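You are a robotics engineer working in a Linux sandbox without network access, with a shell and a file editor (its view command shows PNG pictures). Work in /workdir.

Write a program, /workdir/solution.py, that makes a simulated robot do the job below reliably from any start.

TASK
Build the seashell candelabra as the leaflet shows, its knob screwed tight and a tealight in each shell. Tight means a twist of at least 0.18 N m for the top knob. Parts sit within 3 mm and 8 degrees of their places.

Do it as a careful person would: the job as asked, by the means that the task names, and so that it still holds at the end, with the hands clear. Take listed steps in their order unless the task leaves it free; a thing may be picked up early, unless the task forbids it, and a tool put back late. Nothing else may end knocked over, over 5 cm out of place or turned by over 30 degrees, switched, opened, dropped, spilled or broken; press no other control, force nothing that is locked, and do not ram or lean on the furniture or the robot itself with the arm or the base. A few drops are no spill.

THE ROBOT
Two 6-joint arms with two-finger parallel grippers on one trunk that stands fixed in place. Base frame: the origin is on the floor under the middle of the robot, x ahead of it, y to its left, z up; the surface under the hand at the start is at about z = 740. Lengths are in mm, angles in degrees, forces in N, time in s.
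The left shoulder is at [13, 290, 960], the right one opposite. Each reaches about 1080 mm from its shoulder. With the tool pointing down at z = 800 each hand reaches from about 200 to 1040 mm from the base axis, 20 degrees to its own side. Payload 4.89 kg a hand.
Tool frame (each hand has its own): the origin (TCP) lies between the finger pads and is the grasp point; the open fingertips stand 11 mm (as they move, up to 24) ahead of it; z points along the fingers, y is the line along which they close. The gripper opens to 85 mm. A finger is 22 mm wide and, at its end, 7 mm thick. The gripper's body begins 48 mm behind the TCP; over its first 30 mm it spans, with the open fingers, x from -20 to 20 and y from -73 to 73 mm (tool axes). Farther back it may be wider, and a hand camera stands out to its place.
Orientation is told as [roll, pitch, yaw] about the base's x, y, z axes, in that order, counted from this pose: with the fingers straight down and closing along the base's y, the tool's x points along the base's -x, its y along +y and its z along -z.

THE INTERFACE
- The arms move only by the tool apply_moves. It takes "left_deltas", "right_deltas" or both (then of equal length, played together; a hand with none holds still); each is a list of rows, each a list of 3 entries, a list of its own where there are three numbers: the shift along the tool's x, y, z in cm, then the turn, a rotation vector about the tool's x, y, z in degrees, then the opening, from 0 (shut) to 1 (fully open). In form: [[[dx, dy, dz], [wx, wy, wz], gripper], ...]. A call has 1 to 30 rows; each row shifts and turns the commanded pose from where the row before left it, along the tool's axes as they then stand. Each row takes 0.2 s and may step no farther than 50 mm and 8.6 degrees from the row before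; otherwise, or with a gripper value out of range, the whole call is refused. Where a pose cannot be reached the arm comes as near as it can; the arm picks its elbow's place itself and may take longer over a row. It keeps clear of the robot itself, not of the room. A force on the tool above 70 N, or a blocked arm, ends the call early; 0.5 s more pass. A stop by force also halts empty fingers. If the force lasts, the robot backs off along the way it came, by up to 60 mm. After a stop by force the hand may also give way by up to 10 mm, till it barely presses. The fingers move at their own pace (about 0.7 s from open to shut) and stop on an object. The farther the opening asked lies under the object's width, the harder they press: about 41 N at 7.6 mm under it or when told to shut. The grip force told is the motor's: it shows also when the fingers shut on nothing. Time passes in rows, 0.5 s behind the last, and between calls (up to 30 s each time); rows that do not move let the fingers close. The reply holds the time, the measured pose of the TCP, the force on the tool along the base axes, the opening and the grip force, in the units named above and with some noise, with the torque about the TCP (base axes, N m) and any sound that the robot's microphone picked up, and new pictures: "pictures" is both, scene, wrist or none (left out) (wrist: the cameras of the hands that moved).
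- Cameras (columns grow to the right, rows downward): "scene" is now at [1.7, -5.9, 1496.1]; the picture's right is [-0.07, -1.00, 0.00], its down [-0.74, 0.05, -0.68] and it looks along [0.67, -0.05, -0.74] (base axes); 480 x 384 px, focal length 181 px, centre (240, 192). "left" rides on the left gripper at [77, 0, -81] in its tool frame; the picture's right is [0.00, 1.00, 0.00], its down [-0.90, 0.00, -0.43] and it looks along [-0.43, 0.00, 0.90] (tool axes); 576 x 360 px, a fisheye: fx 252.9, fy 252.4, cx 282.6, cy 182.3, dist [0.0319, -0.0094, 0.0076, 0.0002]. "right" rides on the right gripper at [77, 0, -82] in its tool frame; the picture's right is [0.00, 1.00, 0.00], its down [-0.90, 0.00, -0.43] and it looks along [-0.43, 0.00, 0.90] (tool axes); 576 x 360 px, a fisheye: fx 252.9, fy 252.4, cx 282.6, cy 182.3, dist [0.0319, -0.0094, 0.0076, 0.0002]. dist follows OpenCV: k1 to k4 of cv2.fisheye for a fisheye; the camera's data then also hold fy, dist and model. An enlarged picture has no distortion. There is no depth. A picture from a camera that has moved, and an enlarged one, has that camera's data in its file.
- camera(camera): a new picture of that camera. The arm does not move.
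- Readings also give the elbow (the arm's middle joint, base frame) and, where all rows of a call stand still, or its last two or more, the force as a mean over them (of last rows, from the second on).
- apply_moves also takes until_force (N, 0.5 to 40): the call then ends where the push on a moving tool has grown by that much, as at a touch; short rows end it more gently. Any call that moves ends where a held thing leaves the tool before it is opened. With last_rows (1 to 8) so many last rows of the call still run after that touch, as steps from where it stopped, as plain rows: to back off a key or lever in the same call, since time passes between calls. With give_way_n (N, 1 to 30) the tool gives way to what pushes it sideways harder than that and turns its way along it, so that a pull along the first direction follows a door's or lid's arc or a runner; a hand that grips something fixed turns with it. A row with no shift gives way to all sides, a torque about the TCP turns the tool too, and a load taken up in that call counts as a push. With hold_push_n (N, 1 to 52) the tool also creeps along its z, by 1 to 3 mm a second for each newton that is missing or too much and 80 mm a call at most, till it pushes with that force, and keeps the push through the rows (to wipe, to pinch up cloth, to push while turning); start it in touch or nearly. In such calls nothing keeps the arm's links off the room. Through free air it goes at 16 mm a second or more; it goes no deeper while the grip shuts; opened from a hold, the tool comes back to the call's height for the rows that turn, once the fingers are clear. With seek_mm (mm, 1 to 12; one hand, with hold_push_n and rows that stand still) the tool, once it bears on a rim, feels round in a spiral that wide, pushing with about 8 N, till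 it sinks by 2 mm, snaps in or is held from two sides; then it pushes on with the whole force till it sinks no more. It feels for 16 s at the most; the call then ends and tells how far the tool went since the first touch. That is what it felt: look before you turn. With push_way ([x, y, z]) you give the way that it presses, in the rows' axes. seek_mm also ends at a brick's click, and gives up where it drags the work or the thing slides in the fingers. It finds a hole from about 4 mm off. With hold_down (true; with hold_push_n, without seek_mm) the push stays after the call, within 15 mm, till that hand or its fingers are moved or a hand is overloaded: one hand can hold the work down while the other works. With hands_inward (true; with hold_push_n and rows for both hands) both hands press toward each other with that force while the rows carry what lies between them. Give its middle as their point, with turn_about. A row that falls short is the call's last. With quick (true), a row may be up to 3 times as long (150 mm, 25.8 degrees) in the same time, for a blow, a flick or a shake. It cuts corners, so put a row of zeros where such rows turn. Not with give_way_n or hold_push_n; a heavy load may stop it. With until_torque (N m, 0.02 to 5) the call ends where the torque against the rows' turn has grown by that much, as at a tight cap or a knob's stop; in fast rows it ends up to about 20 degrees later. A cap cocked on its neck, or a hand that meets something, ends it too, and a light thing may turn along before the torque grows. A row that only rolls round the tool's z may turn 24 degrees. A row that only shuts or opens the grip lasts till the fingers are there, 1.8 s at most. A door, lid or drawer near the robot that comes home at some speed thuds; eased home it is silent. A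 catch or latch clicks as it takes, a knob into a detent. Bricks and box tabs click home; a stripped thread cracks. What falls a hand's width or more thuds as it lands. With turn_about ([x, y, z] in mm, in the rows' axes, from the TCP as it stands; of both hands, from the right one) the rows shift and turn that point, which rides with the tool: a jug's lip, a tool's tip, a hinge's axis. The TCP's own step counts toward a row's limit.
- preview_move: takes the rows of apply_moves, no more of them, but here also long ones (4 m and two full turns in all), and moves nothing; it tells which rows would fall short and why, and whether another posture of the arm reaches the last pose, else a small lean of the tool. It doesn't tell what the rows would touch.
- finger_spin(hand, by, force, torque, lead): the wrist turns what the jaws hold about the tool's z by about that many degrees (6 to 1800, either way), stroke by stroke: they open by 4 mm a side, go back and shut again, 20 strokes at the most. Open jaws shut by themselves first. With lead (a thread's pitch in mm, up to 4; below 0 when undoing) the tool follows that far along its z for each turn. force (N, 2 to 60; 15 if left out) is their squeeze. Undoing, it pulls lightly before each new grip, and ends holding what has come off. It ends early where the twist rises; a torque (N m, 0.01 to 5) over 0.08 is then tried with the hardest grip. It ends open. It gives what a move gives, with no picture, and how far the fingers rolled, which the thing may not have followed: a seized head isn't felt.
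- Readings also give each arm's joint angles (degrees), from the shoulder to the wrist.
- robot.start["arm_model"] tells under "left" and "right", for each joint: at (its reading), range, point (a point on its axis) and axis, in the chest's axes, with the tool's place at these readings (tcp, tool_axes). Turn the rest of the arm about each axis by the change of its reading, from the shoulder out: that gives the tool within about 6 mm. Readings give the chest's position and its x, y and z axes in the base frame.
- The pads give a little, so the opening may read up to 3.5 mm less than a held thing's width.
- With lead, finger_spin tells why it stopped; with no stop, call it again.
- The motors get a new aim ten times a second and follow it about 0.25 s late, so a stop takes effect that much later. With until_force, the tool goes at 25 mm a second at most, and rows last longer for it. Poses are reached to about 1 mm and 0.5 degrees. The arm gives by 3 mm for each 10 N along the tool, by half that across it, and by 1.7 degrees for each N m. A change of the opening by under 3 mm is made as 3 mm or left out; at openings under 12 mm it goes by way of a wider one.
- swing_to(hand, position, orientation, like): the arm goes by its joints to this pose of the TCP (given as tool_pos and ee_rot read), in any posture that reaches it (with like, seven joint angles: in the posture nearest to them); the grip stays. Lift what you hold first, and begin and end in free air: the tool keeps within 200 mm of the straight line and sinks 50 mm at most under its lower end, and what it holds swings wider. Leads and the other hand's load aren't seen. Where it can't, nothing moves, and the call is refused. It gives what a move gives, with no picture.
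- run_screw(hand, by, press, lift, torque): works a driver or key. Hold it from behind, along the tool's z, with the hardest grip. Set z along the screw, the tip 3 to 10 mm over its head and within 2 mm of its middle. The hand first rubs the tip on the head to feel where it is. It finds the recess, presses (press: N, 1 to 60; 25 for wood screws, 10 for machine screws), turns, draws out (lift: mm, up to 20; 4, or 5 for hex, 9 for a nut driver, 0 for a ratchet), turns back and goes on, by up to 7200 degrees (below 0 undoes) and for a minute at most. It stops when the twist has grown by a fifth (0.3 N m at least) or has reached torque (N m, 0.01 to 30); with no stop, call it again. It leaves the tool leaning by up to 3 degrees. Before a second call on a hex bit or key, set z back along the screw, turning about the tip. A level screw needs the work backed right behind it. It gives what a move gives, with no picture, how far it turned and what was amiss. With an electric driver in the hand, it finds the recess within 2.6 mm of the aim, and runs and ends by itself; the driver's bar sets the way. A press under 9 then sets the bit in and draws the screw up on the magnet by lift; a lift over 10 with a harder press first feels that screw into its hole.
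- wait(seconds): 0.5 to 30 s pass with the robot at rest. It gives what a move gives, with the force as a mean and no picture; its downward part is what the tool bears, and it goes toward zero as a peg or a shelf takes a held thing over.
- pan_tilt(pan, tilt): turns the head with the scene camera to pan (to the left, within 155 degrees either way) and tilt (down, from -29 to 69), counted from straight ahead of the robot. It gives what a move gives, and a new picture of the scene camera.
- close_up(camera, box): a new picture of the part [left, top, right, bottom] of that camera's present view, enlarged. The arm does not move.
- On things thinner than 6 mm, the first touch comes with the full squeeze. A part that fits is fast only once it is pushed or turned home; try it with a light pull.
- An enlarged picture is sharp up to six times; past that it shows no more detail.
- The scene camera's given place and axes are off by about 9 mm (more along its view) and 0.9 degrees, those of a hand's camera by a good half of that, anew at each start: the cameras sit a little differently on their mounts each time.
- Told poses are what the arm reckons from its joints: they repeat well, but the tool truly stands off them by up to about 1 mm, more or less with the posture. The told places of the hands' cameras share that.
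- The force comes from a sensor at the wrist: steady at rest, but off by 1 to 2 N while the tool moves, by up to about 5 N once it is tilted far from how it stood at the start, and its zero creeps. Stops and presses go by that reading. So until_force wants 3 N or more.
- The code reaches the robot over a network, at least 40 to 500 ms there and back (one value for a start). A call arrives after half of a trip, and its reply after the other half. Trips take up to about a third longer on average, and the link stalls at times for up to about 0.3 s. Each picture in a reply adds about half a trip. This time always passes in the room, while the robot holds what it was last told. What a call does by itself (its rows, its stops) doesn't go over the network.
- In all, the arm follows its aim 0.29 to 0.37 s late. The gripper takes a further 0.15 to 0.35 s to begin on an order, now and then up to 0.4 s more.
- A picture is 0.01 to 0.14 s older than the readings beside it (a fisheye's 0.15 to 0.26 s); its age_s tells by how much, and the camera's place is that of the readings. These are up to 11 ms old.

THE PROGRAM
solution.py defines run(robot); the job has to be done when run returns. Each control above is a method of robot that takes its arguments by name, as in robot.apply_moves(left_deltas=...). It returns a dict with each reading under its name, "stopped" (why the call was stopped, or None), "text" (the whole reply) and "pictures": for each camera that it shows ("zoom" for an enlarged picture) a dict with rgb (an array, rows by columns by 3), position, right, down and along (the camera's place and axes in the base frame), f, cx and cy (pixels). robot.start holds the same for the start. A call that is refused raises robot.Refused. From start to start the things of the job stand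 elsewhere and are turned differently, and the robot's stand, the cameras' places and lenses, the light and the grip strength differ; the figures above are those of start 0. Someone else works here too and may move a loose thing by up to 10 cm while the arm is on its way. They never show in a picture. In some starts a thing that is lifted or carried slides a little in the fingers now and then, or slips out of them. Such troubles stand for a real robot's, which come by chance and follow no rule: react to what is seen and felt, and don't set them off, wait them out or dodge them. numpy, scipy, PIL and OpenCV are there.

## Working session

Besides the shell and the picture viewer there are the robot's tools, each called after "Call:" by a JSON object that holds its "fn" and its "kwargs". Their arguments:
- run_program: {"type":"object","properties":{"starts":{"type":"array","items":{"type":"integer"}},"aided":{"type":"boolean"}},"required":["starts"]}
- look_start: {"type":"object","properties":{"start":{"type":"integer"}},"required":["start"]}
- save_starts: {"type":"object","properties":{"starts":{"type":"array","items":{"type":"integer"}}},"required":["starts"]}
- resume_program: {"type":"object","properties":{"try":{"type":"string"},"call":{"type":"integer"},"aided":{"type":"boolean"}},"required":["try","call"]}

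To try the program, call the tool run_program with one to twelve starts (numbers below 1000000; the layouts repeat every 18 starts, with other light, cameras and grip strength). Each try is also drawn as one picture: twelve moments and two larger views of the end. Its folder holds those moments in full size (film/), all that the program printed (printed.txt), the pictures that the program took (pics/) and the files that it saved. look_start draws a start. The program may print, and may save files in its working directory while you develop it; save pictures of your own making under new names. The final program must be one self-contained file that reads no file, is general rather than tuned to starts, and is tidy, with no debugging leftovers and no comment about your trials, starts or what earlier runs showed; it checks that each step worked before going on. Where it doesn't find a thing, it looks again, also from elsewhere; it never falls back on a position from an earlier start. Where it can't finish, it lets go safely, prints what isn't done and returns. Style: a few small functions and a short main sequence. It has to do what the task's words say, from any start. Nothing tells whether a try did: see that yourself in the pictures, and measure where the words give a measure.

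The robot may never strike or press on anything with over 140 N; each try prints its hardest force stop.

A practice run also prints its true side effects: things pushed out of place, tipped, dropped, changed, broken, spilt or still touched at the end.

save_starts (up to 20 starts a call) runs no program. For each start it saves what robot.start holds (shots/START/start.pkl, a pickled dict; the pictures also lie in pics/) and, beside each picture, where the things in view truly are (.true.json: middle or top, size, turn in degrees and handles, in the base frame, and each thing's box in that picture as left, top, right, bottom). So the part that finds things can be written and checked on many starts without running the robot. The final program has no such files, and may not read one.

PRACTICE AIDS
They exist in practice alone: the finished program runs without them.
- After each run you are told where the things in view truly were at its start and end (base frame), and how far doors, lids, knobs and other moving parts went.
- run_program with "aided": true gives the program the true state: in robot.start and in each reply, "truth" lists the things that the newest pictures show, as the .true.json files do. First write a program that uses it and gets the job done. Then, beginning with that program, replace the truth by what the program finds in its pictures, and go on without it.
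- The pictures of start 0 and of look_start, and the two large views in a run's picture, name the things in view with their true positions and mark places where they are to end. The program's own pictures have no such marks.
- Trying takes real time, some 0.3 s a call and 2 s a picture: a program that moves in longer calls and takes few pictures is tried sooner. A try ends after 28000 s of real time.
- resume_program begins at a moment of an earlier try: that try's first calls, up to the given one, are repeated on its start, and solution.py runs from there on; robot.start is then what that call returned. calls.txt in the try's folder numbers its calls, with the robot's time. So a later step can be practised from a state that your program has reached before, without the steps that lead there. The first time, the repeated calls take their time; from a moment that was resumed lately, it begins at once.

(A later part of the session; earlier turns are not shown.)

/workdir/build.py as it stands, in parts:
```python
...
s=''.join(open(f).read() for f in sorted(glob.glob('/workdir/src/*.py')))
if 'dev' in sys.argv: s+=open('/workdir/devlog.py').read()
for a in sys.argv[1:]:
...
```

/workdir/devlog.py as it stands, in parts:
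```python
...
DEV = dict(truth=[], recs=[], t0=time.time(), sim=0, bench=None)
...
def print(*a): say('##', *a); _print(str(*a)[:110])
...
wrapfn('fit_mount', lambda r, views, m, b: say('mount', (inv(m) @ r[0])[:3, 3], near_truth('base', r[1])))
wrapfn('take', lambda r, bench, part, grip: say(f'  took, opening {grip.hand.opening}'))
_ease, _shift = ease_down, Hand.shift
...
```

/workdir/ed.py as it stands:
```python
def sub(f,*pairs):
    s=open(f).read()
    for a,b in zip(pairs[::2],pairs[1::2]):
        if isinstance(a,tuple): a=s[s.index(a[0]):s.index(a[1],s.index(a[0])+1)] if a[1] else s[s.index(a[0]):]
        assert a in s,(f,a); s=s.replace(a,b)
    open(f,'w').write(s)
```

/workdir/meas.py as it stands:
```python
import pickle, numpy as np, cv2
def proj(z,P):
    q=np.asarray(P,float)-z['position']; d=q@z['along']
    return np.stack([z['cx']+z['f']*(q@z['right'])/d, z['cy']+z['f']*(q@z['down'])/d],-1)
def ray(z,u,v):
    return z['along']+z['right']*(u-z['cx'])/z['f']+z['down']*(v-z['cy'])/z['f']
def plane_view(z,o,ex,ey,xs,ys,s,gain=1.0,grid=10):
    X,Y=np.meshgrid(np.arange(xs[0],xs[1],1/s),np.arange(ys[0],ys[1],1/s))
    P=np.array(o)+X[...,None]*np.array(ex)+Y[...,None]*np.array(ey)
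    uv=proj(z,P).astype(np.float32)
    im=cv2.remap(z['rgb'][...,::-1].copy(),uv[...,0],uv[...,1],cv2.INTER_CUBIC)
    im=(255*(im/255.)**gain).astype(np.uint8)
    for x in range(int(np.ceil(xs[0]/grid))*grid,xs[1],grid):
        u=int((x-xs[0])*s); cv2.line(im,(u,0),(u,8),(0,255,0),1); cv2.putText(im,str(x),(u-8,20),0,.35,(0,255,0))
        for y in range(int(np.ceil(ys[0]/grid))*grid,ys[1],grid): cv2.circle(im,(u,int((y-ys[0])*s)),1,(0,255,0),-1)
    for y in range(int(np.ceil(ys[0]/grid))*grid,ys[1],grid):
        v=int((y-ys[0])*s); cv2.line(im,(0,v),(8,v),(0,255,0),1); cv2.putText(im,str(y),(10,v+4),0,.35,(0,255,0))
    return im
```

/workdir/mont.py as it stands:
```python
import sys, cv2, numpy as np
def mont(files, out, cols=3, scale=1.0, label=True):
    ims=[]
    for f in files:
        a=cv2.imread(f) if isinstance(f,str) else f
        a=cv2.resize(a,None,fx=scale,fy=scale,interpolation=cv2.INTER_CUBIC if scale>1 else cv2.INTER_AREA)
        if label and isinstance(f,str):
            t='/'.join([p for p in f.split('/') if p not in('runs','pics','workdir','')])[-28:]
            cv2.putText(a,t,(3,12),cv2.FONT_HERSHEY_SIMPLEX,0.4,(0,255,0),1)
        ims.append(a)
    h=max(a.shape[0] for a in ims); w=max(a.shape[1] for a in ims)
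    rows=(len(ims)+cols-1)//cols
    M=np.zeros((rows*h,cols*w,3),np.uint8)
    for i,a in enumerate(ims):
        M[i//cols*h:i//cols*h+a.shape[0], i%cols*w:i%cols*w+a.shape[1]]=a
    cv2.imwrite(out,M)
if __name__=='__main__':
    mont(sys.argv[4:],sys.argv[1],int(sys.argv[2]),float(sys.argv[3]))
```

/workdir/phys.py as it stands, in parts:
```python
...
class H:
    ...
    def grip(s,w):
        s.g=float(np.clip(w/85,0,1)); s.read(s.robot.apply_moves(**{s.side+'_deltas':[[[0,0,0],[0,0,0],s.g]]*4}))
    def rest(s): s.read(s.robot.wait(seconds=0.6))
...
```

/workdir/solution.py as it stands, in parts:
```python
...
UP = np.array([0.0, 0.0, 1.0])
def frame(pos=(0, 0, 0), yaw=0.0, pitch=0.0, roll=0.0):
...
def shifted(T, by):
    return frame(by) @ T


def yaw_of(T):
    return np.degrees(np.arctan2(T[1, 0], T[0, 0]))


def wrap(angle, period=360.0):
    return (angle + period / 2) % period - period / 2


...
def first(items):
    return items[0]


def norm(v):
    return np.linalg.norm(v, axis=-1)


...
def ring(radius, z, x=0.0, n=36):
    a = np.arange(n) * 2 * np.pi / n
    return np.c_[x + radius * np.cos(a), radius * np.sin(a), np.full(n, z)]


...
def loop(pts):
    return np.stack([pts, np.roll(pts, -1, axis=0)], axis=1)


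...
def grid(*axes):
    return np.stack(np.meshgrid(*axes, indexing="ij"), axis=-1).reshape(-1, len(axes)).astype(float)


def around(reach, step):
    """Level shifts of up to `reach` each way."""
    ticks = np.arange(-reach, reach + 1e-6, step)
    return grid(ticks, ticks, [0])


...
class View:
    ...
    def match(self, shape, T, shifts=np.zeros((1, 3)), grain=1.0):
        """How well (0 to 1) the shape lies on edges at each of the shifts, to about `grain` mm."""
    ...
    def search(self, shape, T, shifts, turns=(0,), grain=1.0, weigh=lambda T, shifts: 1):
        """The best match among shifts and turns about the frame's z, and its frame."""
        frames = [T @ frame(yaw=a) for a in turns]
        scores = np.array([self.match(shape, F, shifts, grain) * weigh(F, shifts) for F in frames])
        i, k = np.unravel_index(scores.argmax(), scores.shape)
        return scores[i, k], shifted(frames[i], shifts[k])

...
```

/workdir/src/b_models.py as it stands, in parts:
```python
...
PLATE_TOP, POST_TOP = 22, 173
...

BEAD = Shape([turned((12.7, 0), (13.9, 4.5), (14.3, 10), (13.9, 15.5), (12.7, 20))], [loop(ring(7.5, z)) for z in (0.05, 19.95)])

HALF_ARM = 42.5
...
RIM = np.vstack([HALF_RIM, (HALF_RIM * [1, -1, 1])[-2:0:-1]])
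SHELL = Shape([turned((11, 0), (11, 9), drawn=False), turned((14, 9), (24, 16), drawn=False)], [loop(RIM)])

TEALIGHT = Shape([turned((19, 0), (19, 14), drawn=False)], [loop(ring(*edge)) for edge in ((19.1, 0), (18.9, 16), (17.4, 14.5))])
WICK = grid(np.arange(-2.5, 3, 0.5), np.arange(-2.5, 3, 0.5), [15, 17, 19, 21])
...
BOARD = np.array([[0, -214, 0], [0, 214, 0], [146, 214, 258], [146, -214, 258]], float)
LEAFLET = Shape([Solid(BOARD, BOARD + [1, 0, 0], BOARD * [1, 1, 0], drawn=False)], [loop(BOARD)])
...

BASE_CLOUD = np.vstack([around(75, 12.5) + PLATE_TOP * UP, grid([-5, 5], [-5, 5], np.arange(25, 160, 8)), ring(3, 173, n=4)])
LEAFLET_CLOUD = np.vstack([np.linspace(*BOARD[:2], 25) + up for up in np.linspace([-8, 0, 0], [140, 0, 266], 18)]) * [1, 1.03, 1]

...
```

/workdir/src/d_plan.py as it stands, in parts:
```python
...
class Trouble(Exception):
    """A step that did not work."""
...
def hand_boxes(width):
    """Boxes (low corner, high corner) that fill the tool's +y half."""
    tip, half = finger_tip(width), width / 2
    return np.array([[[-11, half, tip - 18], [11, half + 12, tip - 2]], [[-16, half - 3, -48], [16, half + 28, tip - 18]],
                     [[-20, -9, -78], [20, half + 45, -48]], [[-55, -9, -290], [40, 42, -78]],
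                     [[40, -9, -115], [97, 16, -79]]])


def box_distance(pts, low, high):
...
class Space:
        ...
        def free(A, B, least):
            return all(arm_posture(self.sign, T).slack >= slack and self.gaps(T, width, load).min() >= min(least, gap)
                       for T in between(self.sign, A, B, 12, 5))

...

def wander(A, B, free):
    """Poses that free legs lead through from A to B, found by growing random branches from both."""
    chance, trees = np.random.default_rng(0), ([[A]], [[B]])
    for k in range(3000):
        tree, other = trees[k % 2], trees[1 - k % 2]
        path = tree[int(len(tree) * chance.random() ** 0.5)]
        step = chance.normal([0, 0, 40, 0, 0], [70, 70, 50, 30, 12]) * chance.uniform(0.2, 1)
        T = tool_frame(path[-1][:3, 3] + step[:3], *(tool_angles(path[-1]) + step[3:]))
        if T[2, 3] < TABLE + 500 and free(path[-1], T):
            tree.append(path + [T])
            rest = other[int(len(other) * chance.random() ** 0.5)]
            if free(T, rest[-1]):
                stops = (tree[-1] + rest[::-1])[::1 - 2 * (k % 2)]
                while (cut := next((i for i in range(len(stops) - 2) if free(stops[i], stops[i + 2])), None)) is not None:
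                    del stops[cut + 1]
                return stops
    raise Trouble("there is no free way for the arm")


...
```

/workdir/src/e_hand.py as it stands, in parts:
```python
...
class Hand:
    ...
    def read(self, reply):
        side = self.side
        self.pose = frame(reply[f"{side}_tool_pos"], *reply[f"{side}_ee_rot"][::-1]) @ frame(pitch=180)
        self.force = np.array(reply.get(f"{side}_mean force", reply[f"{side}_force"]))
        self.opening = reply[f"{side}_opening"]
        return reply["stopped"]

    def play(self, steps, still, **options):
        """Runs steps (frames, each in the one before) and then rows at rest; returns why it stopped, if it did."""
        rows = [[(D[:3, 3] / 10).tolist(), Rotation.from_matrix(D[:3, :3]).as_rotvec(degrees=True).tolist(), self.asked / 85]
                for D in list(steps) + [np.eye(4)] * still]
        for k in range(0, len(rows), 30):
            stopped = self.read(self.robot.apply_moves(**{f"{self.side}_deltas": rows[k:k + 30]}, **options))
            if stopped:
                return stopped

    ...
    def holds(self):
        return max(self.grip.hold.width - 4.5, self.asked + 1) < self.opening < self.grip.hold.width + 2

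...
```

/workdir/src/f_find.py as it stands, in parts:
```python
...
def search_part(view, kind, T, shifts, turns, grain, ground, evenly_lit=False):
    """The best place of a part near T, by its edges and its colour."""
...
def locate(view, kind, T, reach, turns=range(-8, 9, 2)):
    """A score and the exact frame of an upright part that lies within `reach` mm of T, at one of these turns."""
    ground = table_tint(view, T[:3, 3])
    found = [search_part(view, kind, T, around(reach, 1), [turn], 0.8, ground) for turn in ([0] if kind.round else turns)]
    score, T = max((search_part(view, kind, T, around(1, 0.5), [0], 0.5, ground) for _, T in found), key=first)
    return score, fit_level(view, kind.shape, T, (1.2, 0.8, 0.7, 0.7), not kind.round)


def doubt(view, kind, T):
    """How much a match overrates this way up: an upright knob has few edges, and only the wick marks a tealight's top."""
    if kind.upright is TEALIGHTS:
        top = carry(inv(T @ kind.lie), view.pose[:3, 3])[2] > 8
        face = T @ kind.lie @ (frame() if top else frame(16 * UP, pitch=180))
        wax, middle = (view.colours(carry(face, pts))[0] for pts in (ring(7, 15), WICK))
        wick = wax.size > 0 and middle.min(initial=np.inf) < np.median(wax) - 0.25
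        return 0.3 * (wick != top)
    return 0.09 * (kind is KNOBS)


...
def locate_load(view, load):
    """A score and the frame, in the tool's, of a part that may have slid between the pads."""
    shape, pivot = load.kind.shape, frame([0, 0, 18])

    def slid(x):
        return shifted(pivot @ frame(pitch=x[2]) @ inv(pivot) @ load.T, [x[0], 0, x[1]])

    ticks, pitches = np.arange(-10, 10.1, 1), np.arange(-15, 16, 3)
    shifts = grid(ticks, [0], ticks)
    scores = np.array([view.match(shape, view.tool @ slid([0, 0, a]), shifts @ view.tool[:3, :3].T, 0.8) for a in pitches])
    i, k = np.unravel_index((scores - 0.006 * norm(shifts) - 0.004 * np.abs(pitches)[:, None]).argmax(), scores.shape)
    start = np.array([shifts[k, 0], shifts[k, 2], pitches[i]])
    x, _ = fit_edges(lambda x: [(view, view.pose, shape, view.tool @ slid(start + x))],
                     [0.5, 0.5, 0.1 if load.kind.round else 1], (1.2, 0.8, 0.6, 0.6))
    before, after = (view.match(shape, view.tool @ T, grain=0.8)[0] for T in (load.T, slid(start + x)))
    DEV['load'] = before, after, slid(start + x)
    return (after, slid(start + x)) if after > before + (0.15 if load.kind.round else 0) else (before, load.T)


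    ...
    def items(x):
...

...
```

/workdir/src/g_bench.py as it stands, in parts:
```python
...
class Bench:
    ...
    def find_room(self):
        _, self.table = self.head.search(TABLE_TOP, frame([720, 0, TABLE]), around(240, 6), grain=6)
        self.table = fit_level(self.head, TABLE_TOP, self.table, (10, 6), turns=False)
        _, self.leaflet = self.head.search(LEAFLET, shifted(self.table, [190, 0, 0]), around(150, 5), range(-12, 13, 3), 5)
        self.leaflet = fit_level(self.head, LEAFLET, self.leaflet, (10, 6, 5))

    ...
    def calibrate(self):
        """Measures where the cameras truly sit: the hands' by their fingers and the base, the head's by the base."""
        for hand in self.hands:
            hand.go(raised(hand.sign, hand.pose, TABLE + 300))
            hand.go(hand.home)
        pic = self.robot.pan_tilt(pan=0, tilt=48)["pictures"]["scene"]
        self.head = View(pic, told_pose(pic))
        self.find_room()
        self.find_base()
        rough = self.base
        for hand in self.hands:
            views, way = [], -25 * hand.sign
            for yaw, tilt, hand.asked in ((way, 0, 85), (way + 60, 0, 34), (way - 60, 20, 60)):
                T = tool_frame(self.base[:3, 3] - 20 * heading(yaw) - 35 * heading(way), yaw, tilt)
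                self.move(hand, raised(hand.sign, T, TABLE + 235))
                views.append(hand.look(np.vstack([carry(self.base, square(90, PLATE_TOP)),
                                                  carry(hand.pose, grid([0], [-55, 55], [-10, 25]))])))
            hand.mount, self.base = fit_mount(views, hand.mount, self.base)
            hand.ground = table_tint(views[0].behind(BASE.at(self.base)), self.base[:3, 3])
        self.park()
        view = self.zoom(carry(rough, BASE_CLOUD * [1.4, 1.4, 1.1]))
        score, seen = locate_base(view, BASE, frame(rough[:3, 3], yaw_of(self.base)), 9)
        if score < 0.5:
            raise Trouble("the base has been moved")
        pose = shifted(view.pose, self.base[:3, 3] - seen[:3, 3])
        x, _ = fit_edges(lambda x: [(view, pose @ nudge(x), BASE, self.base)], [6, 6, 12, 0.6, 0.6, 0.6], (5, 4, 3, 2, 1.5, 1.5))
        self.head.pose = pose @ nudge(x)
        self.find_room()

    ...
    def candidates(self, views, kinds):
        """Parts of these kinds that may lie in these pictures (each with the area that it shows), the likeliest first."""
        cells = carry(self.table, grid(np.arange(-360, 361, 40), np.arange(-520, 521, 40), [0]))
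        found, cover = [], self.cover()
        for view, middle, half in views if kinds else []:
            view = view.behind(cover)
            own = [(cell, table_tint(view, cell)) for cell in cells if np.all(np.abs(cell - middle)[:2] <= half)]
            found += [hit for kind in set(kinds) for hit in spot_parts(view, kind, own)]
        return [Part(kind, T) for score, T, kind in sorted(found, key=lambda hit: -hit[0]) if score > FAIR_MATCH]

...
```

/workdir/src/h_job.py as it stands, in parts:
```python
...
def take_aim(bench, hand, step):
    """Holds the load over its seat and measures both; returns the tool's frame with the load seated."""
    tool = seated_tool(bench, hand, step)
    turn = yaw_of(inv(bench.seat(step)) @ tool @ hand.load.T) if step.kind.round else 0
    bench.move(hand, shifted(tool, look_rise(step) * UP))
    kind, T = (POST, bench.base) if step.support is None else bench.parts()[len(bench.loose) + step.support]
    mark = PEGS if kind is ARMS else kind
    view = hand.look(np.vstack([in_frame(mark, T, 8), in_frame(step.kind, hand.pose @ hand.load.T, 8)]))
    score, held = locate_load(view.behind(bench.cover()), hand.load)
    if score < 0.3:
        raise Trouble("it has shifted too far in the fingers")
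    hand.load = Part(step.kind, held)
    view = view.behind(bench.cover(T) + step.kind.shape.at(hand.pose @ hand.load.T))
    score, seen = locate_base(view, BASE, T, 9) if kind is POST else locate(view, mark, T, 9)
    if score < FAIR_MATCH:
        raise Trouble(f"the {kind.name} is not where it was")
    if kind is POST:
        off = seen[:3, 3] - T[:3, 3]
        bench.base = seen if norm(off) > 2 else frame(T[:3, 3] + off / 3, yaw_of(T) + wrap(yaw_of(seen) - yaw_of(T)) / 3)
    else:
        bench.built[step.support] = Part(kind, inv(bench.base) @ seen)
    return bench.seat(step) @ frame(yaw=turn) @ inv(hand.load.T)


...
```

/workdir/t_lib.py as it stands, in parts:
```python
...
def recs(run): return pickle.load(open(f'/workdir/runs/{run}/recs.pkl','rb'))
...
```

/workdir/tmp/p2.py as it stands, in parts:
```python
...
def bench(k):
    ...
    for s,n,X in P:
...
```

```bash
cd /workdir && grep "step [1357] arm" runs/024_start231/log.txt | cut -c1-80; python3 - <<'EOF'
import sys; sys.path.insert(0,'/workdir')
from t_lib import *
from collections import Counter
c=Counter()
for run in ('024_start231','024_start216','024_start218','023_start219'):
    for r in recs(run):
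        for h in r['hands']:
            if not h['load'] and 25<h['opening']<56: c[h['opening']]+=1
print(sorted(c.items()))
EOF
awk 'length>120{print FILENAME": "FNR": "length}' src/*.py
```

```text
[ 340| 459] step 1 arm at [703.2 377.7] left (-7, 180) tilt 20 cost 1.5 
[ 432| 567] step 3 arm at [709.2  42.7] left (-7, 0) tilt 0 cost 0.1 
[ 450| 608] step 3 arm at [741.2 242.7] left (-7, 0) tilt 0 cost 0.1 
[ 559| 734] step 5 arm at [772.2  38.7] left (-7, 0) tilt 0 cost 0.6 
[ 636| 838] step 7 arm at [934.2 271.7] left (-7, 0) tilt 0 cost 1.0 
[(25.5, 1), (31.5, 41), (31.6, 6), (31.7, 33), (31.9, 3), (32.0, 6), (32.3, 5), (32.4, 4), (32.5, 3), (44.4, 12), (44.5, 10), (44.7, 13), (44.9, 68), (45.1, 13), (45.2, 14), (45.3, 42), (45.5, 92), (45.6, 2), (45.9, 43), (46.1, 36), (53.6, 93), (53.7, 52), (53.9, 129), (54.1, 21), (54.3, 41), (54.4, 13), (54.5, 126), (54.7, 21), (54.8, 6)]
src/b_models.py: 32: 129
src/b_models.py: 52: 129
src/b_models.py: 65: 125
src/b_models.py: 66: 129
src/d_plan.py: 68: 122
src/d_plan.py: 138: 122
src/e_hand.py: 26: 125
src/f_find.py: 65: 122
src/f_find.py: 71: 122
src/f_find.py: 96: 123
src/g_bench.py: 83: 123
src/g_bench.py: 127: 129
src/g_bench.py: 143: 122
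src/h_job.py: 212: 121
```

```bash
cd /workdir && cat > tmp/e4.py <<'EOF'
import sys; sys.path.insert(0,'/workdir')
from ed import sub
sub('src/e_hand.py', "        return max(self.grip.hold.width - 4.5, self.asked + 1) < self.opening < self.grip.hold.width + 2",
 "        return self.pinch > 4 and -4.5 < self.opening - self.grip.hold.width < 2",
 '        self.opening = reply[f"{side}_opening"]\n', '        self.opening, self.pinch = reply[f"{side}_opening"], reply[f"{side}_finger_force"]\n',
 ("        rows = [[(D[:3, 3] / 10)", "        for k in range(0, len(rows)"), '''        rows = [[(D[:3, 3] / 10).tolist(), Rotation.from_matrix(D[:3, :3]).as_rotvec(degrees=True).tolist(),
                 self.asked / 85] for D in list(steps) + [np.eye(4)] * still]
''')
sub('src/b_models.py',
 "(12.7, 20))], [loop(ring(7.5, z)) for z in (0.05, 19.95)])", "(12.7, 20))],\n             [loop(ring(7.5, z)) for z in (0.05, 19.95)])",
 "drawn=False)], [loop(ring(*edge)) for edge in", "drawn=False)],\n                 [loop(ring(*edge)) for edge in",
 "BASE_CLOUD = np.vstack([around(75, 12.5) + PLATE_TOP * UP, grid([-5, 5], [-5, 5], np.arange(25, 160, 8)), ring(3, 173, n=4)])",
 "BASE_CLOUD = np.vstack([around(75, 12.5) + PLATE_TOP * UP, grid([-5, 5], [-5, 5], np.arange(25, 160, 8)),\n                        ring(3, POST_TOP, n=4)])",
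 "LEAFLET_CLOUD = np.vstack([np.linspace(*BOARD[:2], 25) + up for up in np.linspace([-8, 0, 0], [140, 0, 266], 18)]) * [1, 1.03, 1]",
 "LEAFLET_CLOUD = np.vstack([np.linspace(*BOARD[:2], 25) * [1, 1.03, 1] + up\n                           for up in np.linspace([-8, 0, 0], [140, 0, 266], 18)])")
sub('src/d_plan.py',
 "    return np.array([[[-11, half, tip - 18], [11, half + 12, tip - 2]], [[-16, half - 3, -48], [16, half + 28, tip - 18]],\n                     [[-20, -9, -78], [20, half + 45, -48]], [[-55, -9, -290], [40, 42, -78]],\n",
 "    return np.array([[[-11, half, tip - 18], [11, half + 12, tip - 2]],\n                     [[-16, half - 3, -48], [16, half + 28, tip - 18]],\n                     [[-20, -9, -78], [20, half + 45, -48]],\n                     [[-55, -9, -290], [40, 42, -78]],\n",
 ("                stops = (tree[-1] + rest[::-1])", '    raise Trouble("there is no free way'), "                return straightened((tree[-1] + rest[::-1])[::1 - 2 * (k % 2)], free)\n",
 "def wander(", '''def straightened(stops, free):
    """The stops without those that a free leg can pass by."""
    for i in range(len(stops) - 2):
        if free(stops[i], stops[i + 2]):
            return straightened(stops[:i + 1] + stops[i + 2:], free)
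    return stops


def wander(''')
sub('src/f_find.py',
 "    found = [search_part(view, kind, T, around(reach, 1), [turn], 0.8, ground) for turn in ([0] if kind.round else turns)]\n",
 "    turns = [0] if kind.round else turns\n    found = [search_part(view, kind, T, around(reach, 1), [turn], 0.8, ground) for turn in turns]\n",
 '"""How much a match overrates this way up: an upright knob has few edges, and only the wick marks a tealight\'s top."""',
 '"""How much a match overrates this way up: an upright knob has few edges; only a wick marks a tealight\'s top."""',
 ("    scores = np.array([view.match(shape, view.tool @ slid(", "    start = np.array("), '''    scores = np.array([view.match(shape, view.tool @ slid([0, 0, a]), shifts @ view.tool[:3, :3].T, 0.8)
                       - 0.006 * norm(shifts) - 0.004 * abs(a) for a in pitches])
    i, k = np.unravel_index(scores.argmax(), scores.shape)
''',
 "    DEV['load'] = before, after, slid(start + x)\n", "")
sub('src/g_bench.py',
 "        _, self.leaflet = self.head.search(LEAFLET, shifted(self.table, [190, 0, 0]), around(150, 5), range(-12, 13, 3), 5)\n",
 "        back = shifted(self.table, [190, 0, 0])\n        _, self.leaflet = self.head.search(LEAFLET, back, around(150, 5), range(-12, 13, 3), 5)\n",
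 "[6, 6, 12, 0.6, 0.6, 0.6], (5, 4, 3, 2, 1.5, 1.5))", "[6, 6, 12, 0.6, 0.6, 0.6],\n                         (5, 4, 3, 2, 1.5, 1.5))",
 '"""Parts of these kinds that may lie in these pictures (each with the area that it shows), the likeliest first."""',
 '"""Parts of these kinds that may lie in these pictures (each with the area that it shows), the best first."""')
sub('src/h_job.py',
 "        bench.base = seen if norm(off) > 2 else frame(T[:3, 3] + off / 3, yaw_of(T) + wrap(yaw_of(seen) - yaw_of(T)) / 3)\n",
 "        blend = frame(T[:3, 3] + off / 3, yaw_of(T) + wrap(yaw_of(seen) - yaw_of(T)) / 3)\n        bench.base = seen if norm(off) > 2 else blend\n")
sub('build.py', "if 'dev' in sys.argv: s+=", "if 'dev' in sys.argv: s=s.replace('    return (after, slid(', '    DEV[\"load\"] = before, after, slid(start + x)\\n    return (after, slid(')+")
sub('devlog.py', "opening {grip.hand.opening}'", "opening {grip.hand.opening} pinch {grip.hand.pinch}'")
EOF
python3 tmp/e4.py && awk 'length>120{print FILENAME": "FNR": "length}' src/*.py; python3 tmp/p3.py 7 16; python3 build.py && python3 -m pyflakes solution.py; cp solution.py tmp/final_candidate_1.py; python3 build.py dev
```

```text
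7 [394. -36.] W3/0s W3/0s 19s
16 [462. -15.] W3/1s W3/1s 20s
1401 lines
1477 lines
python3.13: No module named pyflakes
```

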